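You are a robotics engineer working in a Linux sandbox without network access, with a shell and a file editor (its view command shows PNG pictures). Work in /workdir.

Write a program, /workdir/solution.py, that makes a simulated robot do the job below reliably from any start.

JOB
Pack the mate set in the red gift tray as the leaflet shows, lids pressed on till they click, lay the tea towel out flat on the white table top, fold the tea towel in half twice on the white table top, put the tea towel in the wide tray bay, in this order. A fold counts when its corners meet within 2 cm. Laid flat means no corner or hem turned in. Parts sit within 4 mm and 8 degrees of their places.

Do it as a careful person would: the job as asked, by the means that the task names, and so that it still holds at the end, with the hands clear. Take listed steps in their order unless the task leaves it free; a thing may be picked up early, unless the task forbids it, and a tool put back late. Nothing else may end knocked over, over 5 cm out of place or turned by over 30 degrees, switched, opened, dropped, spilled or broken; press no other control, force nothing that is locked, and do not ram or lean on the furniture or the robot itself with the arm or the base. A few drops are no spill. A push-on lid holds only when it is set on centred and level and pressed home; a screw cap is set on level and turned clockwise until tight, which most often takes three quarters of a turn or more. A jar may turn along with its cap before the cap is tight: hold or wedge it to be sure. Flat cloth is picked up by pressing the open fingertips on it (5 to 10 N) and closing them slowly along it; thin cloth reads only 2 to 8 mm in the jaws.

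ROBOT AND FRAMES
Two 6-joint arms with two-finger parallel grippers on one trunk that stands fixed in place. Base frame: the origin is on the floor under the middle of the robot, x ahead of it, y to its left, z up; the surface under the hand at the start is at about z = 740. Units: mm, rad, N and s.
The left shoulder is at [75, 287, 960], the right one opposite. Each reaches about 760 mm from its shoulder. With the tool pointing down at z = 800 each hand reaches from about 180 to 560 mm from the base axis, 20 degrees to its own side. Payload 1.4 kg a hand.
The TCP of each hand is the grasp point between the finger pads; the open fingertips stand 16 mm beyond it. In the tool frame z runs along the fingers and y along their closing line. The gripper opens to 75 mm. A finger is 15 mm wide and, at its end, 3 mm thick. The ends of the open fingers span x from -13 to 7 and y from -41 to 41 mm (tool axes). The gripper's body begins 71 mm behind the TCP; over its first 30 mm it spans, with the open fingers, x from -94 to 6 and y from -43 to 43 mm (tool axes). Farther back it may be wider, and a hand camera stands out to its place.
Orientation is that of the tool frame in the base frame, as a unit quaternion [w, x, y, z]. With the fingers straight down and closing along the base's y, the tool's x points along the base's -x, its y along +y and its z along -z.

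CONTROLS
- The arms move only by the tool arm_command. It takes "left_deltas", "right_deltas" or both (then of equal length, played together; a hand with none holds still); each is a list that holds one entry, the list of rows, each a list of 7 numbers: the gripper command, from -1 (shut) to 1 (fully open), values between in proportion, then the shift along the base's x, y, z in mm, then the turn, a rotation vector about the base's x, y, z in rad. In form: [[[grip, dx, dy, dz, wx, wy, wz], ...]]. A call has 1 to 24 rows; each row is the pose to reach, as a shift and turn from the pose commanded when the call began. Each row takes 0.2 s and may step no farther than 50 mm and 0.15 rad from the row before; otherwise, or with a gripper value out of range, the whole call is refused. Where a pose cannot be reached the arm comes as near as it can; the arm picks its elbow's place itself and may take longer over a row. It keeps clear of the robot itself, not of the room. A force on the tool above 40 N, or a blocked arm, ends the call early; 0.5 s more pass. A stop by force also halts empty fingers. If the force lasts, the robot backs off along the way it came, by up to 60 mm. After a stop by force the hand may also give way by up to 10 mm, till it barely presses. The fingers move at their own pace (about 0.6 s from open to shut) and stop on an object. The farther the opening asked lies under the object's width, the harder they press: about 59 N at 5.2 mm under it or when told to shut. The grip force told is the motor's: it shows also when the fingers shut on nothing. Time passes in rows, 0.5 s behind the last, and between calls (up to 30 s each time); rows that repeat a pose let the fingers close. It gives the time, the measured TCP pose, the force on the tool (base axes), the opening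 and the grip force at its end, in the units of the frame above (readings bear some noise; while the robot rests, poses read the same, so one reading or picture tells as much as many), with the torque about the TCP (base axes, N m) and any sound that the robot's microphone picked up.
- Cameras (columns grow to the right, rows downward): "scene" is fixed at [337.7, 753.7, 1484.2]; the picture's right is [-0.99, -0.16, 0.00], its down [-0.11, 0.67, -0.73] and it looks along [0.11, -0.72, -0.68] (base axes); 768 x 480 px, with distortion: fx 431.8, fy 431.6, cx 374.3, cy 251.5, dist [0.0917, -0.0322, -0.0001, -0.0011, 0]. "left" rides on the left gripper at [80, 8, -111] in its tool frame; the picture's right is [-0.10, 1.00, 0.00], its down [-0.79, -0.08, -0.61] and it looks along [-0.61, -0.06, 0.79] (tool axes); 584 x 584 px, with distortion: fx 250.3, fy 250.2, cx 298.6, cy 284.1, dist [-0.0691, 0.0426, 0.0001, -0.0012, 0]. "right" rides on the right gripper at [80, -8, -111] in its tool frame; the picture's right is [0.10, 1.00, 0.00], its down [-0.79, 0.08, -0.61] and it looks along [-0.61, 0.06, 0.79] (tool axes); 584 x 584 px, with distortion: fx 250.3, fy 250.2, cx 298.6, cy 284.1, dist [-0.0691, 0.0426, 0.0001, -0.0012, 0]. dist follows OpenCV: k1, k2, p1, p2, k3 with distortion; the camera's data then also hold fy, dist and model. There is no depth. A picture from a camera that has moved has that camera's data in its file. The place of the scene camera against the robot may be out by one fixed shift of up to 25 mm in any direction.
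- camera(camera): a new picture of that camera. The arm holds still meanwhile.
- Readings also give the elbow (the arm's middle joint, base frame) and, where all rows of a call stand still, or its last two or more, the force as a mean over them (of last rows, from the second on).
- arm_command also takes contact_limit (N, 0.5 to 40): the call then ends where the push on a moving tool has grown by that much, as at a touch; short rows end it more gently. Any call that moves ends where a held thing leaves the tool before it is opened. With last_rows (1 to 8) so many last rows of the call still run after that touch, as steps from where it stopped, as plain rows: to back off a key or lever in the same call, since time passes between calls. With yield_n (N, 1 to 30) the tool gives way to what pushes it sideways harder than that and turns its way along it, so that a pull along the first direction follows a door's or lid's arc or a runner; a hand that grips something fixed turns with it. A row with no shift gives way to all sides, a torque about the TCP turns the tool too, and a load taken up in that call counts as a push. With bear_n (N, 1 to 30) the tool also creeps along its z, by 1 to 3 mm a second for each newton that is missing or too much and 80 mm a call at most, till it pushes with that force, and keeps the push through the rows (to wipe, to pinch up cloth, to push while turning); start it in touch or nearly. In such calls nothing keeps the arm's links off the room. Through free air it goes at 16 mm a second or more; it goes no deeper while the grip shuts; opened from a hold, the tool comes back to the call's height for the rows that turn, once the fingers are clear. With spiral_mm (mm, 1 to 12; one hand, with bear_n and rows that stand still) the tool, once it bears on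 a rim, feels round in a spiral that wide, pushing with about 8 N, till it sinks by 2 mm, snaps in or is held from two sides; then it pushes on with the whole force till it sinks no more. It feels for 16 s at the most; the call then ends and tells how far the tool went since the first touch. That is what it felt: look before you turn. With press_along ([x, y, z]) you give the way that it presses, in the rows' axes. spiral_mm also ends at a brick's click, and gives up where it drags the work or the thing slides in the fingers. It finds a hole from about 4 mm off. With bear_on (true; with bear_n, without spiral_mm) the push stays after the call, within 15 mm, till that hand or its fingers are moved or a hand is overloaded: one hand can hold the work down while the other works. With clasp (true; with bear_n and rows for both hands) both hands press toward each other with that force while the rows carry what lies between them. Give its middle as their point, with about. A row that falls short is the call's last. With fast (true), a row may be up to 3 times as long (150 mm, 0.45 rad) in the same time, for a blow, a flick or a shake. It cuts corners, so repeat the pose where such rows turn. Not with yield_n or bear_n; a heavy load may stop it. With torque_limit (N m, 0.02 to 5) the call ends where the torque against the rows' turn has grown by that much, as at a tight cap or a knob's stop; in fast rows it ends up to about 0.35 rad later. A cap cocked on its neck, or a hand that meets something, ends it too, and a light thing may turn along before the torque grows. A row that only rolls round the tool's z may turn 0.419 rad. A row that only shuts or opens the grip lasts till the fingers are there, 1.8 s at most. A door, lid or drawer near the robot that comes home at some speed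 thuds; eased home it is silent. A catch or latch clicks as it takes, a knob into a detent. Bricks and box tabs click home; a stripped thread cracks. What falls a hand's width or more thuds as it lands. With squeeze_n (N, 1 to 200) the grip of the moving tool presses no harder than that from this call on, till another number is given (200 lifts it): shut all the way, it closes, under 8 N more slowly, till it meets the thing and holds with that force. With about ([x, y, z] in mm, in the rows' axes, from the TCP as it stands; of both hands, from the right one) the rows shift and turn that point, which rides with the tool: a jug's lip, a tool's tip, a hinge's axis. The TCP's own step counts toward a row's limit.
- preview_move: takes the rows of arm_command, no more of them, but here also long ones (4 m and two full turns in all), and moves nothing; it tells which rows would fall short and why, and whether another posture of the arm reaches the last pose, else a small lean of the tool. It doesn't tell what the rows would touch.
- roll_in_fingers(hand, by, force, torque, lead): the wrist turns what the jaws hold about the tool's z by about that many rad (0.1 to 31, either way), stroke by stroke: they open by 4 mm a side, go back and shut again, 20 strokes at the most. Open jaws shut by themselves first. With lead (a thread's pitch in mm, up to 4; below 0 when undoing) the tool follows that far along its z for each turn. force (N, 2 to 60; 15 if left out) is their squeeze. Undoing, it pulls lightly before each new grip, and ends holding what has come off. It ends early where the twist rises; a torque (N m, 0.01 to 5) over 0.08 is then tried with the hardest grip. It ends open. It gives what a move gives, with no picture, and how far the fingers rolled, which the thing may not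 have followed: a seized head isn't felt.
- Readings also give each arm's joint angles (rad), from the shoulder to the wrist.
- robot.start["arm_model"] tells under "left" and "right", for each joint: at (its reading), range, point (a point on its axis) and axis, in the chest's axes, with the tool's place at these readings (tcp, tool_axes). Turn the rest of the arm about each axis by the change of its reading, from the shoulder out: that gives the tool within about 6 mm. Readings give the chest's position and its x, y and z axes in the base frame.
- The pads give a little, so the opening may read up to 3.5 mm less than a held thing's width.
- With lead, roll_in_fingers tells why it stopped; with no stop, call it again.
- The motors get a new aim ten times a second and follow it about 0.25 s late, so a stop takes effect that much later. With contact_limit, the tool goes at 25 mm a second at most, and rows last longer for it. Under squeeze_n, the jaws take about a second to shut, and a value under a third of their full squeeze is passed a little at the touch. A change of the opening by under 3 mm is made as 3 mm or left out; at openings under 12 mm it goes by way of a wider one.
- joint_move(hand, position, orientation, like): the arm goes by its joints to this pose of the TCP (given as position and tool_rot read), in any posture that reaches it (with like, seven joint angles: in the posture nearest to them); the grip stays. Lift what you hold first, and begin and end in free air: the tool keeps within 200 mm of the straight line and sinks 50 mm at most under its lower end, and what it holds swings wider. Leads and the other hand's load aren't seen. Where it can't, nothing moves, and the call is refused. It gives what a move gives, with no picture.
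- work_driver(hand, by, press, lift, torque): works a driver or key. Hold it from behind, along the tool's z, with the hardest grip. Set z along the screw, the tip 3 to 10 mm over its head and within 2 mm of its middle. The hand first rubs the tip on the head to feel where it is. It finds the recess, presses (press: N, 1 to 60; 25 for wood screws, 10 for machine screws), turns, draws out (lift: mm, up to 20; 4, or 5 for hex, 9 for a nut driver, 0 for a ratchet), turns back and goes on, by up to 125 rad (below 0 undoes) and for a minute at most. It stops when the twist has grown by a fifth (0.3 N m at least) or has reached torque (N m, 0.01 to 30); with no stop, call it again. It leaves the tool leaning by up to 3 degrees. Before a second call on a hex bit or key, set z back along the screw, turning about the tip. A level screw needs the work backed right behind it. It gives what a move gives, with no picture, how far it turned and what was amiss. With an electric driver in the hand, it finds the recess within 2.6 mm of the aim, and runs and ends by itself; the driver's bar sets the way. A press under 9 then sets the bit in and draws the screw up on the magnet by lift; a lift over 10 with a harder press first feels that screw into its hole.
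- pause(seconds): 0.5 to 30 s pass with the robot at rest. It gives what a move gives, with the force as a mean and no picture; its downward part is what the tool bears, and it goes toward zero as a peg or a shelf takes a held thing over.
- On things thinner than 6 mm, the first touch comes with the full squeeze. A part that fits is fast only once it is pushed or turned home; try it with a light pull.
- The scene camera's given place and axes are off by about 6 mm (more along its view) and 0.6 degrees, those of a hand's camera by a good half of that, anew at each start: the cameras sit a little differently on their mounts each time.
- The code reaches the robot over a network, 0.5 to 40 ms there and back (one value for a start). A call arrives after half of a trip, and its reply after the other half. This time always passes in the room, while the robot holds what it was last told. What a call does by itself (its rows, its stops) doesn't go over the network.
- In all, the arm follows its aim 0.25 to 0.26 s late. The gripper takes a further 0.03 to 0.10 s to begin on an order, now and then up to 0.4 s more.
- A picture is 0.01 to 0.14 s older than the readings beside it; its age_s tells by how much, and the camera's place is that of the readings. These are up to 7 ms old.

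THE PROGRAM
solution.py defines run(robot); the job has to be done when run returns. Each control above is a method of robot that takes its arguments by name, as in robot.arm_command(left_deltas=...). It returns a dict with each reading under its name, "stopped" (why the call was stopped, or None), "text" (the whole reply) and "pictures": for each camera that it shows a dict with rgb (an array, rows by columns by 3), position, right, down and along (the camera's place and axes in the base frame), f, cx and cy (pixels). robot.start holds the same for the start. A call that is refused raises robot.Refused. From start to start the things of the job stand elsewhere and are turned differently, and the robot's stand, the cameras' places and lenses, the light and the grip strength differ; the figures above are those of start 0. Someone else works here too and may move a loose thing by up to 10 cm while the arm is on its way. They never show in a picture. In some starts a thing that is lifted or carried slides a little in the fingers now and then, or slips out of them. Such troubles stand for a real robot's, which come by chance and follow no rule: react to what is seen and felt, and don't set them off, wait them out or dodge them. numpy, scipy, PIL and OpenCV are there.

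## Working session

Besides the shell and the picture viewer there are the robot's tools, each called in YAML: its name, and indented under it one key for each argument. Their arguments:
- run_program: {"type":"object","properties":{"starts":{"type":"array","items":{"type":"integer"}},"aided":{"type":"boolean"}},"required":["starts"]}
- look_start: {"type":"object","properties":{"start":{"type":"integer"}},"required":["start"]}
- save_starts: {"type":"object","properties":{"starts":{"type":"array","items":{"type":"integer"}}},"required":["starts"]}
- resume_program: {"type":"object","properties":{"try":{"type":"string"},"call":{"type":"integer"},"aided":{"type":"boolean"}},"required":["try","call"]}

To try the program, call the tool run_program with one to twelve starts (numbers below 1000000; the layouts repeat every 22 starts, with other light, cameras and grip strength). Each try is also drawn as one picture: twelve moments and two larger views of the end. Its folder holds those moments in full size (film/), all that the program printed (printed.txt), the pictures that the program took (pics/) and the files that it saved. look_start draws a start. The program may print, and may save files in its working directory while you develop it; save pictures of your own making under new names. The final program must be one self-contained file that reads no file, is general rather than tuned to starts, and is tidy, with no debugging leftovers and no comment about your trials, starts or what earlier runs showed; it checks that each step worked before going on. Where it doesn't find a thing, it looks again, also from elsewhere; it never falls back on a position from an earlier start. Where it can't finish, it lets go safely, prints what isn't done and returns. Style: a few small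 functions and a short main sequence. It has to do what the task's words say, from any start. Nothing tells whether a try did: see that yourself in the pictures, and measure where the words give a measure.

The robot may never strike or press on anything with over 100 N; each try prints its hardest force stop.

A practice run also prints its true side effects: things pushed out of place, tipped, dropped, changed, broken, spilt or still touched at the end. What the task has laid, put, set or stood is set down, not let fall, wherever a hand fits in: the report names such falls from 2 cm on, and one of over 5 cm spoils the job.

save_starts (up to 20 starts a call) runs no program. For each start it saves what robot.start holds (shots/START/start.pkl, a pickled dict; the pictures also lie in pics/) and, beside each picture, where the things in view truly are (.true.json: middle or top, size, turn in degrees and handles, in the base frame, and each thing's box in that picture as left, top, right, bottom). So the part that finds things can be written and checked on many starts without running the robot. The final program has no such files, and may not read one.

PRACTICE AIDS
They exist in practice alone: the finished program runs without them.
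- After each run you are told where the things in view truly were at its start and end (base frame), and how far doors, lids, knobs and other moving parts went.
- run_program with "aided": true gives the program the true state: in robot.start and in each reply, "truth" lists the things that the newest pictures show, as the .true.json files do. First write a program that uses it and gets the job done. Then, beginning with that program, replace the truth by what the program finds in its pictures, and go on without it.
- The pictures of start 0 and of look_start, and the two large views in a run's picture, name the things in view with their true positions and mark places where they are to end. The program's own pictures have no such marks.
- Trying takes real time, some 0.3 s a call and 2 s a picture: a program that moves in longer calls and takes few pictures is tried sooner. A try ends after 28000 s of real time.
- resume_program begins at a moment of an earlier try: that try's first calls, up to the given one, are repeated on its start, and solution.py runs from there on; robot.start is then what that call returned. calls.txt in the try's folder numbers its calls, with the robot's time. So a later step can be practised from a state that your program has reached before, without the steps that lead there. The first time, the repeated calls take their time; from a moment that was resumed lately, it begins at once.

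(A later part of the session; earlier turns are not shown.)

```bash
cd /workdir; cat src/hands.py
```

```text
# ---------------------------------------------------------------- handling cloth

CORNER_GRIP = np.array([29.0, 12.0, 0.0])


def yaw_of(frame):
    return wrap(heading(frame[:, 1]) - 90)


def pinch_pose(arm, point, yaw, leeway=10):
    """The point, or else the nearest that can be reached, with a steep frame near this yaw that has level fingertips."""
    best = np.clip((point[0] - 480) / 4, 0, 16) * np.cos(np.radians(yaw))
    options = sorted(product(range(-leeway, leeway + 1, 10), range(-36, 61, 4)), key=lambda pair: abs(pair[0]) + abs(pair[1] - best))
    for shift in range(0, 80, 8):
        spot = np.maximum(point + shift * unit(at([390, point[1]], point[2]) - point), [205, -1000, 0])
        for swing, tilt in options:
            poses = [tip_at(at(spot, TABLE + z), facing(yaw + swing, tilt)) for z in (0, 60)]
            if all(arm.reaches(*pose, 0.04) and off_base(pose) > 0 for pose in poses):
                return spot, poses[0][1]
    raise Trouble(f"the {arm.name} hand cannot reach the towel")


def reachable(arm, point, frame):
    """The hand's pose with its fingertips at a point; it leans away from the frame only as reach demands."""
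    return tip_at(point, arm.leaned(*tip_at(point, frame)))


def sweep(paths, frames, step=30.0, within=12.0):
    """Takes the fingertips of one or both hands along these points."""
    travel({arm: [reachable(arm, np.maximum(point, [195, -1000, 0]), frames[arm]) for point in points]
            for arm, points in paths.items()}, step, within)


def towel_view(bench, arm, point, frame):
    """A picture from this pose of the open hand, without the packed half of the tray."""
    arm.gap = 75
    move(arm, point, arm.leaned(point, frame), step=45, within=25)
    view = View(arm)
    view.hide(placed(bench.tray, [(x, y, z) for x in (-150, 150) for y in (-212, -40) for z in (0, 100)]))
    return view


def look_down(bench, arm, point, frame, height):
    """A close picture of a place on the table, from a hand that stands much as it will when it grips there."""
    return towel_view(bench, arm, np.clip(at(point, CLOTH) - frame @ [35, 0, height], [205, -1000, 0], [500, 1000, 1200]), frame)


def hover(spots, heights):
    return {arm: [tip_at(at(point, TABLE + z), frame) for z in heights] for arm, (point, frame) in spots.items()}


def has_cloth(*arms):
    return all(arm.gap < 9 and 0.7 < arm.opening < 22 and arm.grip > 1.5 for arm in arms)


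def close_on(spots, push=7):
    """Closes the fingertips along the cloth that they press on, and lifts a little. Tells whether they hold it."""
    def rows(heights):
        return {arm: [tip_at(at(point, floor[arm] + z), frame) for z in heights] for arm, (point, frame) in spots.items()}

    floor, start = {arm: tips(arm)[2] for arm in spots}, max(arm.gap for arm in spots)
    say('floor', [round(float(z - TABLE), 1) for z in floor.values()])  #D
    for _ in range(8):
        gap = np.clip(max(arm.opening for arm in spots) - 4, 0, start)
        gaps = np.r_[np.linspace(gap, 0, 3 + int(gap / 5)), 0, 0, 0, 0]
        if not play(rows(0 * gaps), {arm: np.where(gaps > 12, gaps, 0) for arm in spots}, push)["stopped"]:
            break
    play(rows([0, 0, 6, 12, 12]), pushes=[3, 0, 0, 0, 0])
    say('held', [(arm.opening, arm.grip) for arm in spots])  #D
    return has_cloth(*spots)


def pinch(arm, spot, gap, push):
    """Comes down on a spot, a point and a frame, with the fingers this far open, and pinches the cloth."""
    arm.gap = gap
    travel(hover({arm: spot}, [110, 25]), 40, 4)
    play(hover({arm: spot}, [16, 8, 3, 2, 2, 2]), pushes=[0, 0, 0, 2, 4, 5])
    return close_on({arm: spot}, push)


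def pinch_corner(arm, corner, gap):
    """Pinches a corner. The fingers come from within and open there, so that they first lay over what stands up."""
    def rows(way):
        return {arm: [tip_at(at(point + corner[1] @ [x, y, 0], TABLE + z), frame) for x, y, z in way]}

    point, frame = pinch_pose(arm, placed(corner, CORNER_GRIP), heading(-corner[1][:, 0] * arm.side) - 90, 90)
    say('take_end', arm.name, True, point, 0, round(yaw_of(frame)), gap)  #D
    arm.gap = 13
    travel(rows([(22, 55, 75), (22, 52, 20)]), 40, 5)
    way = [(21, 38, 16), (20, 24, 14), (18, 10, 13), (16, 0, 12), (11, 0, 12), (5, 0, 12), *[(0, 0, z) for z in (12, 12, 7, 3, 2, 2, 2)]]
    play(rows(way), {arm: [13] * 4 + [22, 32] + [gap] * 7}, [0] * 10 + [2, 4, 5])
    return close_on({arm: (point, frame)})


def raise_hands(arms):
    """Draws the hands up from the table, round the robot's base plate."""
    sweep({arm: [np.maximum(tips(arm) + z * UP, [x, -1000, 0]) for x, z in ((215, 35), (262, 70), (280, 130))] for arm in arms},
          {arm: arm.frame for arm in arms}, 25, 40)


def release(bench, *arms):
    """Lays what the hands hold on the free part of the table, opens them and draws them up out of the cloth."""
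    if high := [arm for arm in arms if arm.gap < 9 and tips(arm)[2] > TABLE + 45]:
        places = {arm: np.clip(tips(arm), [0, bench.tray_edge + 45, TABLE + 90], [500, bench.tray_edge + 600, 2000]) for arm in high}
        sweep({arm: [place, at(place, TABLE + 20)] for arm, place in places.items()}, {arm: facing(yaw_of(arm.frame)) for arm in high})
    if low := [arm for arm in arms if tips(arm)[2] < TABLE + 110]:
        fingers({arm: max(50, arm.gap) for arm in low})
        raise_hands(low)


def smooth_out(outward, start=12, end=56):
    """Opens the fingers along the cloth, each hand in its direction: the inner finger stays and the outer one draws the cloth flat."""
    spots = {arm: (tips(arm) - arm.gap / 2 * outward[arm] * (arm.gap > 9), arm.frame) for arm in outward}
    play(hover({arm: (tips(arm), arm.frame) for arm in outward}, (5, 2, 2, 2)), pushes=[0, 1, 2, 2])
    gaps = np.linspace(start, end, 6)
    play({arm: [tip_at(at(point + outward[arm] * gap / 2, tips(arm)[2]), frame) for gap in gaps] for arm, (point, frame) in spots.items()},
         {arm: gaps for arm in outward}, 2)
    ease(*outward)
    return spots


def stroke(spots, outward):
    """Lifts the fingers, sets the inner one on its spot again and smooths the cloth farther outward."""
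    travel(hover({arm: (tips(arm), arm.frame) for arm in spots}, [38]), 20, 20)
    for arm in spots:
        arm.gap = 24
    travel(hover({arm: (point + 12 * outward[arm], frame) for arm, (point, frame) in spots.items()}, (38, 38, 30)), 25, 3)
    smooth_out(outward, 24, 66)


def sideways(arms):
    return {arm: unit(at(arm.frame[:, 1], 0)) * arm.side for arm in arms}


def sweep_open(arm, corner, insets, height=9):
    """Sweeps a corner that is turned in open along its diagonal, and smooths it outward from each of these insets."""
    outward = -unit(corner[1] @ [1, 1, 0])
    for inset in insets:
        spots = [pinch_pose(arm, corner[0] - outward * back, wrap(heading(outward) - 90, 180), 20) for back in (inset + 45, inset)]
        arm.gap = 13
        travel({arm: [tip_at(at(spots[k][0], TABLE + z), spots[1][1]) for k, z in ((0, 70), (0, height + 3), (1, height))]}, 22, 6)
        smooth_out({arm: unit(at(arm.frame[:, 1], 0)) * np.sign(arm.frame[:, 1] @ outward)}, 13, 72)
        move(arm, arm.point + 45 * UP, step=20, within=30)
    raise_hands([arm])


# ---------------------------------------------------------------- taking hold of the towel

HANG_WAY = (0, 480), (0, 600), (0, 600), (0, 600), (110, 575), (150, 470), (200, 400), (270, 330), (350, 260), (430, 200), (430, 200)


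def take_corner(bench, arm, end, outward):
    """Pinches the corner, or else the end of the stripe, at one end of a long edge. Returns the yaw for holding it, or None."""
    for attempt in range(3):
        view = look_down(bench, arm, end - 25 * outward, pinch_pose(arm, end - 15 * outward, 0, 90)[1], 140)
        corner = corner_near(corners_in(view), end, 60)
        if not corner or corner.frame[:, 0] @ outward > -0.2 or corner.openness == TURNED:
            break
        if pinch_corner(arm, joined(corner, (np.array([2, 5, 0]) * attempt, np.eye(3))), 44 + 5 * attempt):
            return wrap(yaw_of(arm.frame) - heading(-corner.frame[:, 0] * arm.side) + 90)
        release(bench, arm)
    return take_stripe(bench, arm, end, unit(outward * [2.5, 1, 0]), reach=90)


def find_stripe_end(bench, arm, near, outward, yaw, reach):
    """The end of a stripe, at its height as two pictures tell it, and the direction along it; or None."""
    rays, heights = [], CLOTH + np.arange(0, 50, 2.0)[:, None]
    for _ in range(4):
        view = look_down(bench, arm, near + 15 * outward + 60 * len(rays) * np.cross(outward, UP), facing(yaw), 140)
        if not (found := stripe_end(view, near, outward, reach)):
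            return None
        if length((found[0] - near)[:2]) < 40:
            rays.append(view.ground(view.project(found[0]), heights))
        near = found[0]
        if len(rays) == 2:
            near = rays[0][length(rays[0] - rays[1]).argmin()]
            break
    say('stripe_end', near, found[1], len(rays))  #D
    return near, found[1]


def take_stripe(bench, arm, near, outward, yaw=0, inset=13, aside=4, gap=42, push=7, reach=200):
    """Pinches the hem at the end of a stripe. Returns the yaw for holding it, or None."""
    for attempt in range(4):
        if found := find_stripe_end(bench, arm, near, outward, yaw, reach):
            near, inward = found
            aligned = heading(inward * (-1 if outward[0] > 0.5 else 1))
            point = near + (inset + 6 * attempt - 0.3 * (near[2] - CLOTH)) * inward + (aside + 6 * attempt) * toward(aligned - 90 * arm.side)
            spot = pinch_pose(arm, at(np.maximum(point, [0, bench.tray_edge + 40, 0]), CLOTH), aligned, 90)
            say('take_end', arm.name, False, spot[0], 0, round(yaw_of(spot[1])), gap)  #D
            if pinch(arm, spot, gap, push):
                return float(np.clip(wrap(yaw_of(arm.frame) - aligned), -60, 60))
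            release(bench, arm)
    return None


def trailing_end(bench, arm, point, outward):
    """The green point that lies farthest out in a direction, as seen from above a place; or None."""
    TAG[0] = 'T drag'  #D
    green = green_points(look_down(bench, arm, point, facing(0), 220))
    TAG[0] = 'T end'  #D
    green = green[green[:, 1] > bench.tray_edge + 10]
    return green[(green @ outward).argmax()] if len(green) else None


def take_heap(bench, green):
    """Draws a heap open by the end of its top stripe and takes the two corners that this lays bare. Returns the yaws for holding it."""
    left, right, y = bench.left, bench.right, bench.right_edge + 45
    near = min(green[list(np.unravel_index(cdist(green, green).argmax(), (len(green),) * 2))], key=lambda end: end[0])
    frames = {left: facing(0), right: facing(10, 10)}
    if take_stripe(bench, right, green.mean(0) + [20, -80, 0], toward(-80), yaw=70, inset=30, aside=0, gap=48, push=10) is None:
        return {right: None}
    start = tips(right)
    sweep({right: [start + [0, -20, 25], at(start + [10, -70, 0], TABLE + 150), [380, near[1] - 190, TABLE + 230],
                   [390, near[1] - 270, TABLE + 150], [390, near[1] - 320, TABLE + 70]]}, frames)
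    end = trailing_end(bench, left, near + [30, -60, 0], toward(135))
    if end is None or end[1] < max(tips(right)[1] + 230, bench.tray_edge + 60):
        park(left)
        sweep({right: [at(tips(right), TABLE + 260), [340, y + 230, TABLE + 260], [320, y + 90, TABLE + 100], [300, y, TABLE + 20]]}, frames)
        release(bench, right)
        park(right)
        end = trailing_end(bench, left, [290, y + 150, 0], toward(135))
    if end is None or take_stripe(bench, left, end, toward(190)) is None:
        return {right: None}
    raise_hands([left, right])
    if has_cloth(right):
        sweep({right: [[380, y, TABLE + 150], [355, y, TABLE + 60], [345, y, TABLE + 20]],
               left: [[370, y + 330, TABLE + 170], *[[345, y + 350, TABLE + 170]] * 2]}, frames)
        release(bench, right)
    sweep({left: [[335, y + 440, TABLE + 120]]}, frames)
    end = trailing_end(bench, right, [330, y + 50, 0], toward(205))
    return {left: 0, right: None if end is None else take_stripe(bench, right, end, toward(185))}


def hand_over(bench, holder, taker):
    """Lets the towel hang free from one hand and draws it down to that hand's side. The other pinches the corner that hung lowest."""
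    y, outward = bench.tray_edge + 210 - 120 * holder.side, toward(90 * taker.side)
    park(taker)
    raise_hands([holder])
    points = [at(tips(holder), TABLE + 380), *(np.array([320, y + holder.side * out, TABLE + z]) for out, z in HANG_WAY)]
    poses = [reachable(holder, point, facing(holder.bearing(point), (point[2] - TABLE) / 6)) for point in points]
    travel({holder: poses[:5]}, 30, 40)
    scene('high')  #D
    play({holder: poses[5:]}, fast=True)
    scene('drawn')  #D
    end = trailing_end(bench, taker, [320, y + 60 * holder.side, 0], outward) if has_cloth(holder) else None
    return None if end is None else take_stripe(bench, taker, end, outward, reach=80)


def take_diagonal(bench, corners, green):
    """Takes the towel, however it lies, by two opposite corners. Returns the yaws for holding it."""
    left, right, yaw = bench.left, bench.right, None
    within = [corner for corner in corners if length(corner.point - right.foot) < 600 and corner.point[1] > bench.tray_edge + 30]
    if green[:, 1].max() < bench.tray_edge + 70:
        point = green[length(green - placed(bench.tray, BAY + [100, 55, 0])).argmin()]
        yaw = 0 if pinch(right, pinch_pose(right, point, 0), 50, 10) else None
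    elif within:
        yaw = take_corner(bench, right, within[0].point, -within[0].frame[:, 0])
    elif take_stripe(bench, left, green[green[:, 1].argmax()], toward(90), reach=120) is not None:
        yaw = hand_over(bench, left, right)
        release(bench, left)
    return {right: yaw, left: None if yaw is None or hand_over(bench, right, left) is None else 0}


def take_edge(bench, ends):
    """Takes the towel by the right and the left end of an edge, each a point and a way outward. Returns the yaws for holding it."""
    left, right = bench.left, bench.right
    park(left)
    if (yaw := take_corner(bench, right, *ends[0])) is None:
        return {right: None}
    offset = at(tips(right) - ends[1][0], 0)
    if offset[1] > -250:  # the right hand makes room for the left
        x = ends[1][0][0] + np.sign(offset[0]) * min(abs(offset[0]), np.sqrt(max(offset @ offset - 290 ** 2, 0)))
        raise_hands([right])
        sweep({right: [[np.clip(x, 290, 480), ends[1][0][1] - 290, TABLE + 90]]}, {right: right.frame})
    return {right: yaw, left: take_corner(bench, left, *ends[1])}


def take_free_corner(bench):
    """The towel lies doubled along its diagonal. The left hand changes over to the right hand's neighbour along the long edge."""
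    release(bench, bench.left)
    end = trailing_end(bench, bench.left, [430, tips(bench.right)[1] + 340, 0], toward(38))
    return None if end is None else take_corner(bench, bench.left, end, toward(15))


# ---------------------------------------------------------------- laying the towel out

DIAGONAL = 440.0  # hands that can draw farther apart than this hold opposite corners
LANDING = (326, 350), (232, 318), (218, 215), (180, 170), (128, 143), (86, 105), (55, 85), (35, 58), (20, 40), (5, 21), (0, 10)
OTHER_EDGE = {"near": "far", "far": "near"}


def stretch(bench, frames, start):
    """Draws the raised hands apart until the towel is taut. Returns the y of each hand, or None after a slip."""
    left, right = bench.left, bench.right
    span = length(tips(left) - tips(right))
    for wanted in np.arange(np.clip(span - 25, 270, 560), 580, 20):
        sweep({right: [[400, start, 960]], left: [[400, start + wanted, 960]]}, frames, within=40)
        span = tips(left)[1] - tips(right)[1]
        say('stretch', round(wanted), round(span))  #D
        if not has_cloth(left, right):
            return None
        if 9 < wanted - span < 40:
            break
    return {right: start, left: start + span - 6}


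def lay_out(bench, yaws, edge):
    """Lets the towel hang from both hands and lays it down so quickly that its hem trails as it lands.

    The held edge ends as the near or the far one. Returns the hands' span, or 0 after a slip."""
    def points(way):
        return {arm: [np.array([x, y, TABLE + z]) for x, z in way] for arm, y in sides.items()}

    frames = {arm: facing(yaw, 16 * (edge == "far") * np.cos(np.radians(yaw))) for arm, yaw in yaws.items()}
    raise_hands(frames)
    if not (sides := stretch(bench, frames, bench.right_edge + 45)):
        return 0
    span = sides[bench.left] - sides[bench.right]
    way = [(537 - distance if edge == "far" else 218 + distance, height * (1 if span < DIAGONAL else 0.8)) for distance, height in LANDING]
    sweep(points([(380, 375), (way[0][0], 375), *[way[0]] * 4]), frames, 20)
    scene('hang')  #D
    play({arm: [reachable(arm, point, frames[arm]) for point in path] for arm, path in points(way[1:-2]).items()}, fast=True)
    sweep(points(way[-2:]), {arm: pinch_pose(arm, at([way[-1][0], sides[arm]], CLOTH), yaw)[1] for arm, yaw in yaws.items()}, 25)
    say('RESULT lay', edge, round(span)); scene('lay ' + edge)  #D
    if span < DIAGONAL and all(abs(yaw) < 35 for yaw in yaws.values()):
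        smooth_out(sideways(frames))
    return span


def overview(bench):
    """The corners and the green points of the towel, from four pictures of the left hand."""
    park(bench.right)
    seen, green, corners = [], [], []
    for x, y in ((280, 400), (390, 400), (370, 110), (270, 90)):
        view = towel_view(bench, bench.left, np.array([x, bench.right_edge + y, 1020]), facing(0, 6))
        seen += [(length(corner.point - view.eye[0]), corner) for corner in corners_in(view)]
        green.append(green_points(view))
    for _, corner in sorted(seen, key=lambda entry: entry[0]):
        corners += [] if corner_near(corners, corner.point, 40) else [corner]
    say('corners', [(c.point[:2].round(), 'TEO'[c.openness]) for c in corners])  #D
    if sum(map(len, green)) < 30:
        raise Trouble("the towel is not to be seen")
    return corners, np.vstack(green)


def flat_corners(corners):
    """Near right, near left, far right and far left corner, if three or four lie as those of a flat towel; else None."""
    for first in corners:
        places = [joined(first, (at(TOWEL * [x, y], 0), about(1, x * np.pi) @ about(0, y * np.pi))) for y in (0, 1) for x in (0, 1)]
        four = [corner_near(corners, point, 70) for point, _ in places]
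        found = [k for k in range(4) if four[k]]
        if len(found) > 2 and abs(first.frame[1, 0]) > 0.95:
            misses = pdist([four[k].point for k in found]) - pdist([places[k][0] for k in found])
            say('flat misses', misses)  #D
            if np.abs(misses).max() < 20:
                four = [four[k] or Corner(four[k ^ 1].point + four[k ^ 2].point - four[k ^ 3].point, places[k][1], TURNED) for k in range(4)]
                return sorted(four, key=lambda corner: (corner.frame[0, 1] < 0, corner.frame[1, 0] < 0))
    return None


def uncurl(bench, corner):
    """Looks closely at a corner that seems turned in, and sweeps it open if it is. Returns it as it then shows."""
    arm, other = (bench.left, bench.right)[::1 if corner.frame[1, 0] < 0 else -1]
    park(other)
    for attempt in range(3):
        TAG[0] = 'T uncurl'  #D
        inside = placed(corner, [30, 20, 0])
        view = look_down(bench, arm, inside, pinch_pose(arm, inside, 0, 90)[1], 170)
        corner = corner_near(corners_in(view), corner.point, 30) or corner._replace(openness=TURNED)
        say('RESULT uncurl', attempt, corner.point[:2], 'TEO'[corner.openness], SCORE[-1], corners_truth())  #D
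        if corner.openness == OPEN or attempt == 2:
            return corner
        sweep_open(arm, corner, (100, 57) if corner.openness == TURNED else (57,))


def edge_ends(corners, green, edge):
    """The right and the left end of the near or the far edge, each with its outward direction."""
    outwards = [toward(side * (45 if edge == "far" else 135)) for side in (-1, 1)]
    points = np.vstack([green, *(corner.point for corner in corners)])
    return [(points[(points @ outward).argmax()], outward) for outward in outwards]


def promise(corners, green, edge, laid):
    """How good an edge is to take the towel by: best with open corners, and not the one that was laid last."""
    (right, _), (left, _) = edge_ends(corners, green, edge)
    marks = [corner.openness if (corner := corner_near(corners, end, 55)) else EARED for end in (right, left)]
    return min(marks) - 1.2 * (laid[-1:] == [edge]) - laid[-2:].count(edge) / 2 - 9 * (left[1] - right[1] < 330)


def spread(bench, heaped):
    """Lifts and lays the towel until it lies flat. Returns its corners."""
    laid, turns = [], 0
    while True:
        TAG[0] = 'T overview'  #D
        corners, green = overview(bench)
        say('STATE', len(laid), corners_truth(), laid)  #D
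        if four := flat_corners(corners):
            corners = [corner if corner.openness == OPEN else uncurl(bench, corner) for corner in four]
            if min(corner.openness for corner in corners) >= (OPEN if turns < 2 else EARED):
                say('FLAT', len(laid), corners_truth())  #D
                return corners
        if bench.late:
            raise Trouble("the towel does not lie flat")
        TAG[0] = 'T end'  #D
        edge = max(OTHER_EDGE, key=lambda edge: promise(corners, green, edge, laid))
        say('RESULT plan', edge, promise(corners, green, edge, laid), bool(four))  #D
        if promise(corners, green, edge, laid) > -5 and (len(corners) > 1 or len(laid) % 4 < 3):
            yaws = take_edge(bench, edge_ends(corners, green, edge))
        else:
            park(bench.left)
            edge, yaws = "near", take_heap(bench, green) if heaped and not laid else take_diagonal(bench, corners, green)
        if four and [corner.openness for corner in corners].count(TURNED) < 2:  # a corner is tucked under: turn the towel over
            edge, turns = OTHER_EDGE[edge], turns + 1
        laid.append(edge)
        if None not in yaws.values() and lay_out(bench, yaws, edge) > DIAGONAL and edge == "near":
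            yaws[bench.left] = take_free_corner(bench)
            if None not in yaws.values():
                lay_out(bench, yaws, edge)
        release(bench, bench.right, bench.left)
```

```bash
cd /workdir; cat src/fold.py src/main.py src/debug.py src/x32.py
```

```text
# ---------------------------------------------------------------- folding the towel

FOLD_WAY = [(485, 325, 60), (445, 315, 58), (400, 298, 55), (350, 270, 50), (315, 240, 45), (302, 205, 40), (308, 170, 35),
            (335, 130, 22, 12), (365, 85, 12, 26), (385, 45, 6, 30)]
TURN_WAY = [(0.06, 55, 15), (0.2, 110, 0), (0.36, 165, -5), (0.5, 190, -10), (0.64, 165, -15), (0.8, 110, -25), (0.92, 62, -42),
            (0.98, 34, -52), (1, 22, -52)]
HALF_WIDTH = TOWEL[1] / 4  # of the folded towel


def end_pose(point, inward):
    """An end of the folded towel: the middle of its hem, with x pointing inward at this heading."""
    return at(point, CLOTH), about(2, np.radians(inward))


def other_end(end):
    return joined(end, (np.array([TOWEL[0] + 5, 0, 0]), about(2, np.pi)))


def pitched(arm, point, frame, pitch, lean=0):
    """The hand's pose with its fingertips at a point, leaning outward and swung forward by as much of this pitch as it can."""
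    frames = [about(0, -np.radians(lean * arm.side)) @ about(1, -np.radians(angle)) @ frame for angle in np.arange(pitch, -12, -4)]
    poses = [pose for pose in (tip_at(point, frame) for frame in frames) if arm.reaches(*pose, 0.03) and off_base(pose) > 8]
    return poses[0] if poses else reachable(arm, point, frames[0])


def carry(sides, frames, way, step, within=30):
    """Takes both hands side by side along a way of (x, height over the table, pitch, lean). An x may be told for each hand."""
    travel({arm: [pitched(arm, np.array([x[arm] if isinstance(x, dict) else x, y, TABLE + z]), frames[arm], *angles) for x, z, *angles in way]
            for arm, y in sides.items()}, step, within)


def fold_over(bench, far_corners):
    """Lifts the towel by its far corners, lays its lower half down and draws the upper half over it. Returns its left end."""
    arms = [bench.right, bench.left]
    TAG[0] = 'T far'  #D
    yaws = take_edge(bench, [(point, toward(angle)) for point, angle in zip(far_corners, (-45, 45))])
    if None in yaws.values():
        raise Trouble("the towel's corners could not be pinched")
    frames = {arm: facing(yaws[arm], -np.degrees(np.arcsin(arm.frame[2, 0]))) for arm in arms}
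    carry({arm: tips(arm)[1] for arm in arms}, frames, [({arm: min(tips(arm)[0], 515) for arm in arms}, 50, 18), (480, 130, 38)], 30, 40)
    sides = stretch(bench, {arm: about(1, -0.7) @ frames[arm] for arm in arms}, bench.tray_edge + 150)
    if not sides or sides[bench.left] - sides[bench.right] > DIAGONAL:
        raise Trouble("the towel is not held by its long edge")
    carry(sides, frames, [(440, 320, 55), *[(505, 375, 60)] * 3, (505, 345, 60), *FOLD_WAY], 18)
    TAG[0] = 'T fold1 aim'  #D
    right, left = (lower_hem(View(arm), tips(arm), arm.side) for arm in arms)
    say('RESULT hems', right and round(right), left and round(left), (corners()[:, :2] + bench.d[:2]).astype(int).tolist() if TRUTH else '')  #D
    goals = dict(zip(arms, np.array([right or (left or 438) + 12, left or (right or 450) - 12]) - 16))
    carry(sides, frames, [({arm: x - 8 for arm, x in goals.items()}, 30, 5, 10), (goals, 12, 0, 0)], 12, 4)
    inward = heading(tips(bench.right) - tips(bench.left))
    end = end_pose(tips(bench.left) - 33 * toward(inward) - 70 * toward(inward + 90), inward)
    outward = sideways(arms)
    stroke(smooth_out(outward), outward)
    release(bench, *arms)
    park(bench.right)
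    return end


def look_at_end(bench, arm, end, height=CLOTH + 6):
    """An end of the folded towel as the hand sees it from above, and the picture."""
    for above, inside in ((210, 20), (270, 60)):
        view = look_down(bench, arm, placed(end, [inside, 0, 0]), facing(0), above)
        if seen := end_near(view, end, height):
            return seen, view
    raise Trouble("the folded towel is not where it should be")


def stacked_corners(view, end, side):
    """The top corner at one side of an end and the corner under it. Without a top corner: two points far apart."""
    place = placed(end, [0, side * HALF_WIDTH, 0])
    top = corner_near(corners_in(view), place, 60)
    return [top.point, corner_under(view, top)] if top and top.openness > TURNED else [place, place + 100 * UP]


def first_fold(bench, far_corners):
    """Folds the towel lengthwise, again if the corners do not meet. Returns its left end."""
    for _ in range(3):
        end, pairs_seen = fold_over(bench, far_corners), []
        TAG[0] = 'T fold1 check'  #D
        for side, guess in ((-1, other_end(end)), (1, end)):
            end, view = look_at_end(bench, bench.left, guess)
            pairs_seen.append(stacked_corners(view, end, side))
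        say('RESULT fold1', [pdist(pair).round().tolist() for pair in pairs_seen], pairs())  #D
        if max(pdist(pair).max() for pair in pairs_seen) < 14:
            return end
        far_corners = [top for top, _ in pairs_seen]
        if bench.late:
            break
    bench.doubt("the corners of the first fold do not meet")
    return end


def shove(arm, end, press, goal, gap=70, push=3):
    """Presses the open fingertips on a spot of the folded towel and slides its end to a goal. Returns where the end should then be."""
    swing, shift = wrap(heading(goal[1][:, 0]) - heading(end[1][:, 0])), placed(goal, press) - placed(end, press)
    arm.gap, spot = gap, {arm: pinch_pose(arm, placed(end, press), -swing * 2 / 3, 0)}
    travel(hover(spot, [80, 32]), 40, 8)
    play(hover(spot, [18, 10, 6, 6, 6]), pushes=[0, 0, 1, push, push])
    start, frame = tips(arm), arm.frame
    for attempt in range(3):
        miss = at(start + shift - tips(arm), 0)
        if attempt and length(miss) < 3.5:
            break
        shares = np.r_[np.linspace(0, 1, 2 + int(max(length(miss) / 18, abs(swing) / 6 * (attempt == 0))))[1:], 1, 1]
        play({arm: [reachable(arm, at(tips(arm) + share * (miss + (4 + 3 * attempt) * unit(miss)), start[2]),
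                              about(2, np.radians(swing * max(share, attempt > 0))) @ frame) for share in shares]}, pushes=push)
        say('shove', shift, round(swing), 'miss', tips(arm) - start - shift, round(wrap(yaw_of(arm.frame) - yaw_of(frame) - swing)))  #D
    turned = about(2, np.radians(yaw_of(arm.frame) - yaw_of(frame)))
    end = joined((at(tips(arm) - turned @ start, 0), turned), end)
    ease(arm)
    raise_hands([arm])
    return end


def slide_out(bench, end):
    """Slides the folded towel until its left end overhangs the table a little. Returns that end."""
    for attempt in range(5):
        TAG[0] = 'T slide'  #D
        end, view = look_at_end(bench, bench.left, end)
        bench.table_edge = bench.table_edge if attempt else table_edge(view, end[0] + [0, 130, 0], 170)
        hem = np.array([end[0][0] if attempt else 305, bench.table_edge + 22, CLOTH])
        way = hem[1] - end[0][1]
        say('RESULT edge', round(bench.table_edge - bench.tray_edge, 1), 'way', round(way), pairs())  #D
        if abs(way) < 4.5 or attempt == 4:
            return end
        goal = end_pose(hem, heading(other_end(end)[0] + [0, way, 0] - hem))
        end = shove(bench.left, end, [100 if way > 0 else 365, 0, 0], goal)


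def slant(lean, tilt, yaw):
    """Fingers that lean across their jaws, tips toward the robot's right."""
    return about(2, np.radians(yaw)) @ about(0, -np.radians(lean)) @ facing(0, tilt)


def grip_overhang(bench, hem, yaw):
    """Grips all layers of an edge that overhangs the table, one finger coming from below. Returns the grip's depth and the hand's tilt."""
    def rows(way):
        return {arm: [tip_at(at(hem + out * toward(yaw + 90), TABLE + z) - gap / 2 * frame[:, 1], frame) for out, z, gap in way]}

    arm = bench.left
    options = sorted(product((35, 30), range(4, 41, 3)), key=lambda pair: pair[1] - 2 * pair[0])
    lean, tilt = next((pair for pair in options if arm.reaches(*tip_at(at(hem - [0, 10, 0], TABLE + 40), slant(*pair, yaw)), 0.03)), options[-1])
    frame = slant(lean, tilt, yaw)
    for depth in min(hem[1] - bench.table_edge - 4, 23) - np.array([0, 4, 8]):
        arm.gap, low = 75, -depth / np.tan(np.radians(lean)) - 0.45 * depth
        travel(rows([(22, 70, 75), (22, low + 10, 75), (10, low, 75)]), 30, 6)
        travel(rows([(-depth, low, 75)]), 10, 3)
        TAG[0] = 'T under'; View(arm)  #D
        way = np.c_[-depth - np.array([0, 0, 0, 1, 3, 5, 6, 6, 6, 6]), [*np.linspace(low + 8, 16, 6), 16, 16, 16, 16], [66, 56, 46, 36, 26, 14, 0, 0, 0, 0]]
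        play(rows(way), {arm: way[:, 2]})
        say('RESULT held', arm.opening, lean, tilt, 'depth', round(depth), 'yaw', round(yaw)); TAG[0] = 'T held'; View(arm)  #D
        if has_cloth(arm):
            return depth + 6, tilt
        arm.gap = 75
        travel({arm: [arm.pose()] * 3 + rows([(22, low + 10, 75)])[arm]}, 12, 20)
    raise Trouble("the towel's overhanging edge could not be gripped")


def draw_out(arm, outward):
    """Opens a hand that leans on an edge of the towel, and draws its lower finger out from under it."""
    point, upper = tips(arm), arm.frame[:, 1] * np.sign(arm.frame[2, 1])
    way = [(13, 0, 0), (22, 4, 0), (28, 14, 0), (28, 26, 2), (28, 38, 10), (28, 46, 30)]
    play({arm: [tip_at(point + gap / 2 * upper + out * outward + z * UP, arm.frame) for gap, out, z in way]}, {arm: [gap for gap, *_ in way]})
    raise_hands([arm])


def second_fold(bench, left_end):
    """Takes the left end where it overhangs the table and turns it over onto the right end. Returns that end."""
    arm, left_end = bench.left, slide_out(bench, left_end)
    TAG[0] = 'T aim'  #D
    end, view = look_at_end(bench, arm, other_end(left_end))
    lower = stacked_corners(view, end, -1)
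    yaws = heading(left_end[1][:, 0]) + 90, heading(end[1][:, 0]) - 90
    depth, tilt = grip_overhang(bench, left_end[0], yaws[0])
    start, goal = tips(arm), placed(end, [depth - 17, 0, 0])
    way = [tip_at(at(start + share * (goal - start), TABLE + z), slant(lean, tilt, yaws[0] + share * (yaws[1] - yaws[0]))) for share, z, lean in TURN_WAY]
    travel({arm: way[:7]}, 20, 30)
    TAG[0] = 'T arc low'; View(arm)  #D
    travel({arm: way[7:]}, 12, 4)
    TAG[0] = 'T arc laid'; View(arm); say('RESULT laid2', pairs())  #D
    if not has_cloth(arm):
        raise Trouble("the towel slipped")
    draw_out(arm, -end[1][:, 0])
    for attempt in range(2):
        TAG[0] = 'T fold2 done'  #D
        seen, view = look_at_end(bench, arm, end)
        upper = stacked_corners(view, seen, -1)
        say('RESULT fold2', [pdist(pair).max().round() for pair in (lower, upper, [*lower, upper[0]])], pairs(), TRUTH and TRUTH['tea towel']['top_z'])  #D
        if attempt or pdist(upper) < 100:
            break
        sweep_open(arm, joined(end, ([0, -HALF_WIDTH, 0], np.eye(3))), (100, 57), 21)
    if max(pdist(upper).max(), pdist([*lower, upper[0]]).max() if pdist(lower) < 100 else 0) > LIMIT[0]:
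        bench.doubt("the corners of the second fold do not meet")
    return seen


# ---------------------------------------------------------------- the folded towel's way into the bay

PACKET_MIDDLE = np.array([116.0, 0, 0])
PACKET_GRIP = np.array([100, -HALF_WIDTH, 0])
RIM_WAY = (-200, 230, 62), (115, 220, 66), (115, 215, 66), (115, 165, 66), (100, 145, 64), (68, 120, 60), (35, 95, 56), (5, 70, 52), (-18, 50, 48)


def take_packet(bench, end):
    """Turns the folded towel a quarter round, slides its hems over the table's edge and grips them. Returns its end, from the fingertips."""
    arm = bench.left
    goal = end_pose([446, bench.table_edge + 33 - HALF_WIDTH], 180)
    end = shove(arm, end, [110, -40, 0], (goal[0] - [0, 25, 0], goal[1]), push=5)
    for attempt in range(5):
        TAG[0] = 'T turned'  #D
        end, _ = look_at_end(bench, arm, end)
        hem, swing = placed(end, PACKET_GRIP), wrap(heading(end[1][:, 0]), 180)
        way = bench.table_edge + 33 - hem[1]
        say('RESULT turned', 'way', round(way), 'swing', round(swing), 'x', round(hem[0]), pairs())  #D
        if abs(way) < 5 and abs(swing) < 8 or attempt == 4:
            break
        press = PACKET_MIDDLE + [0, 25 * (way < 0), 0]
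        end = shove(arm, end, press, end_pose([hem[0] + PACKET_GRIP[0], goal[0][1]], 180), push=5)
    depth, _ = grip_overhang(bench, hem, swing)
    return end_pose(PACKET_GRIP * [1, 1, 0] + [0, depth, 0], 180)


def lay_on_rim(bench, held):
    """Carries the hanging packet to the tray and lays it down, half in the bay and half on the rim. Returns its end."""
    arm, start, yaw = bench.left, tips(bench.left), heading(bench.tray[1][:, 0])
    way = [(at(start - [0, back, 0], TABLE + z), slant(lean, 0, yaw)) for back, z, lean in ((5, 60, 42), (25, 150, 52), (50, 225, 60))]
    way += [(placed(bench.tray, [-placed(held, PACKET_MIDDLE)[0], TRAY_HALF[1] - inside, z]), slant(lean, 0, yaw)) for inside, z, lean in RIM_WAY]
    way = [reachable(arm, *pose) for pose in way]
    travel({arm: way[:6]}, 22, 30)
    TAG[0] = 'T carried'; View(arm); scene('carried'); say('RESULT carried', pairs())  #D
    if not has_cloth(arm):
        raise Trouble("the towel slipped")
    travel({arm: way[6:]}, 14, 6)
    TAG[0] = 'T on rim'; View(arm); say('RESULT on rim', pairs())  #D
    end = joined((at(tips(arm), 0), bench.tray[1]), held)
    draw_out(arm, bench.tray[1][:, 1])
    park(arm)
    return end


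def draw_into_bay(bench, end):
    """Slides the packet off the rim, to the middle of the bay."""
    arm, goal = bench.right, joined(bench.tray, (at(BAY, 2) + PACKET_MIDDLE - [0, 5, 0], about(2, np.pi)))
    for attempt in range(4):
        TAG[0] = 'T bay look'  #D
        end, view = look_at_end(bench, arm, end, CLOTH + (10 if attempt else 22))
        miss, swing = placed(end, PACKET_MIDDLE) - placed(goal, PACKET_MIDDLE), wrap(heading(goal[1][:, 0]) - heading(end[1][:, 0]))
        say('RESULT bay', miss[:2], round(swing), pdist(stacked_corners(view, end, -1)).round(), pairs(), TRUTH and TRUTH['tea towel']['top_z'])  #D
        if length(miss) < 16 and abs(swing) < 7:
            TRUTH and say('RESULT place', (corners() + bench.d - placed(bench.tray, BAY)).astype(int).tolist())  #D
            return
        end = shove(arm, end, PACKET_MIDDLE + [0, np.clip(miss[1] - 25, 0, 55), 0], goal, gap=34)
    raise Trouble("the towel does not lie in the bay")


def pack_towel(bench):
    """Spreads, folds and packs the towel, and begins again if a step fails."""
    for attempt in range(20):
        try:
            far_corners = [corner.point for corner in spread(bench, heaped=not attempt and not V.get('again'))[2:]]
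            end = second_fold(bench, first_fold(bench, far_corners))
            with suppress(Trouble):
                bench.find_tray_again()
            park(bench.right)
            return draw_into_bay(bench, lay_on_rim(bench, take_packet(bench, end)))
        except Trouble as trouble:
            say('RESULT trouble', trouble)  #D
            release(bench, bench.right, bench.left)
            if bench.late:
                raise
    raise Trouble("the towel is not packed")
LIMIT = [18]


# ---------------------------------------------------------------- the job

def set_up(robot):
    """Learns the errors of both arms from the tray, and does it again if the tray was moved meanwhile."""
    left, right = Arm(robot, "left"), Arm(robot, "right")
    for _ in range(3):
        tray = calibrate(right)
        move(right, [330, -580, 1000], facing(-30, 10), step=45, within=30)
        calibrate(left, tray)
        park(left)
        seen = find_tray(look_from(right, tray[0] + [-70, 0, 250], 0, 0), tray[0])
        if seen and length((seen[0] - tray[0])[:2]) < 15:
            return Bench(left, right, tray)
    raise Trouble("the tray is not found")


def run(robot):
    try:
        bench = set_up(robot)
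    except Trouble as trouble:
        print(f"Nothing is done: {trouble}.")
        return
    begin(bench)  #D
    for step in (pack_set, pack_towel):
        try:
            step(bench)
        except (Trouble, robot.Refused) as trouble:
            say('RESULT NOT DONE', trouble)  #D
            print(f"Not done: {trouble}.")
    park(bench.left)
    park(bench.right)


import pickle, time, traceback
np.set_printoptions(precision=1, suppress=True, linewidth=200)
LOG = open("log.txt", "w")
PICS = []
FITS = []
SCORE = [0, 0]
TRUTH = {}
T0 = time.time()
def say(*a):
    print(*a, file=LOG, flush=True)
def note(reply, rows, first, options):
    for arm, poses in rows.items():
        p, R = poses[min(first + 23, len(poses) - 1)]
        say(f"  t{reply['time_s']:.1f} r{time.time()-T0:.0f} {arm.name[0]} n{len(poses)}", p, 'e', arm.point - p, np.degrees(turn_vector(arm.frame @ R.T)), 'F', arm.force, 'op', arm.opening, options or '', reply['stopped'] or '')
    extra = [l for l in reply['text'].split('\n') if not l.startswith(('left_', 'right_', 'chest', 'time_s')) and 'joints allow' not in l]
    extra = [l[:110] for l in extra if 'stops so far' not in l]
    if extra: say('    >>', extra)
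TAG = ['']
def keep(reply, name, arm=None, tag=''):
    tag = tag or TAG[0]; del FITS[:]
    p = reply['pictures'][name]
    for t in reply.get('truth') or []: TRUTH[t['name']] = t
    PICS.append(dict(cam=name, tag=tag, taken=reply.get('taken'), pic={k: (cv2.imencode('.png', np.array(p[k]))[1] if k == 'rgb' else p[k]) for k in p.keys()}, truth=reply.get('truth'),
        arm=arm and {k: v for k, v in arm.__dict__.items() if k != 'robot'}))
    t = TRUTH.get('tea towel')
    say('PIC', len(PICS) - 1, name, tag, *((np.array(t['own_corners']).astype(int).tolist(), t['lies_open'], t['top_z']) if t and (tag.startswith('T') or name == 'scene') else ()))
def shot(robot, name, arm=None, tag='T'):
    keep(robot.camera(camera=name), name, arm, tag)
def corners():
    return np.array(TRUTH['tea towel']['own_corners'])
main = run
def run(robot):
    ROBOT.append(robot); TAG[0] = "cal"
    try:
        main(robot)
    except Exception:
        say(traceback.format_exc()); print(traceback.format_exc()[-150:])
    pickle.dump(PICS, open('log.pkl', 'wb'))
NAMES = {("tin", "green"): "green yerba tin", ("tin", "pink"): "pink sugar tin", ("tin", "orange"): "orange coffee tin", ("cup", "cup"): "wooden mate cup",
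         ("lid", "green"): "green tin lid", ("lid", "pink"): "pink tin lid", ("lid", "orange"): "orange tin lid", "straw": "steel drinking straw"}
def true_miss(key):
    if NAMES[key] not in TRUTH: return ''
    t, tr = TRUTH[NAMES[key]], TRUTH['red gift tray']
    P = at(tr['centre'], 740), about(2, np.radians(wrap(tr['yaw'], 90)))
    goal = STRAW_SEAT[0] if key == 'straw' else at(RINGS[key[1]], SEAT_HEIGHTS[key[0]] + HEIGHTS[key[0]] / 2)
    return f"TRUE {placed(P, goal) - t['centre']} tilt {t['tilt']} tray {tr['centre'][:2]} {tr['yaw']}"
SCENES = np.array([[338, 754, 1484], [236, 1400, 1979], [-519, 797, 2226], [156, -425, 1776], [208, -835, 1928], [-326, 812, 2268], [331, 1068, 1771], [42, -158, 2112], [104, 756, 1421], [116, 385, 1684], [344, 506, 1565], [246, 730, 1453], [-216, 669, 1892], [68, 250, 2211], [-287, 766, 2322], [-362, -1708, 2275], [163, 761, 1502], [169, -710, 1705], [14, 1080, 1592], [42, -868, 2013], [-100, -1410, 1892], [262, -1164, 1674], [230, 790, 1944], [-216, 1721, 2261], [68, 263, 1856], [169, -256, 1815], [301, -577, 1696], [211, -574, 1701], [310, 1028, 1818], [230, -591, 1612], [183, -901, 1413], [209, 607, 1507], [78, 858, 1632], [-60, 1000, 2182], [78, -877, 1955], [-503, 854, 2146], [-17, 392, 1730], [175, 710, 1536], [-796, -2533, 1814], [73, 913, 1107], [-88, -741, 2011], [-191, -1916, 2148], [206, 157, 1855], [47, -1097, 2282], [-57, -688, 2006], [210, 1340, 2052], [246, -659, 1699], [191, -666, 1669], [353, -789, 1476], [-367, 724, 2296], [272, 831, 1495], [-453, -2289, 2268], [206, 153, 1881], [137, -459, 1795], [84, 983, 2102], [209, 525, 1655], [-234, 802, 2319], [-367, 854, 2232], [-368, 715, 2312], [57, 17, 1876], [10, 113, 1872], [201, 18, 1944], [58, -972, 1889], [110, -1232, 1633], [-57, -74, 2174], [-540, -2348, 2329],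 [331, 800, 1409], [212, 870, 1959], [181, -193, 1905], [202, -807, 1555], [218, -547, 1707], [-649, -985, 1921], [406, 788, 1561], [222, 624, 1503], [67, -1156, 1634], [295, 513, 1618], [383, 639, 1395], [201, -73, 1840], [209, 781, 1435], [124, 96, 1889]])
ROBOT = []
def start_no():
    return int(length(SCENES - ROBOT[0].start['pictures']['scene']['position']).argmin())
def scene(tag):
    shot(ROBOT[0], 'scene', None, tag)
BENCH = []
V = {}
def begin(b):
    BENCH.append(b); TAG[0] = 'survey'
    if TRUTH: b.d = b.tray[0] - at(TRUTH['red gift tray']['centre'], TABLE)
def corners_truth():
    if 'tea towel' not in TRUTH: return ''
    c = corners(); return (pdist(c[:, :2]) - pdist([[0, 0], [465, 0], [465, 349], [0, 349]])).round().astype(int).tolist(), (c[:, 2] - 741).astype(int).tolist(), TRUTH['tea towel']['lies_open'], TRUTH['tea towel']['top_z']
def pairs():
    if 'tea towel' not in TRUTH: return ''
    c = corners(); return ' '.join(f"{i}{j}:{(c[i] - c[j]).astype(int).tolist()}" for i, j in ((0, 3), (1, 2), (3, 2))).replace(', ', ',') + f' max {pdist(c).max():.0f}'
PATIENCE = 5000
STOP = 1090
class Stop(Exception): pass
_note = note
def note(reply, *a):
    _note(reply, *a)
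    if reply['time_s'] > STOP: raise Stop()
FULL = lambda: start_no() % 2 == 0
_pack_set, _pack_towel, _towel_view = pack_set, pack_towel, towel_view
def pack_set(b):
    if FULL(): _pack_set(b)
def towel_view(b, *a):
    view = _towel_view(b, *a)
    if not FULL(): view.hide(placed(b.tray, [(x, y, z) for x in (165, 380) for y in (-260, 250) for z in (0, 90)]))
    return view
def pack_towel(b):
    while True:
        _pack_towel(b); say('RESULT PACKED'); V['again'] = True
```

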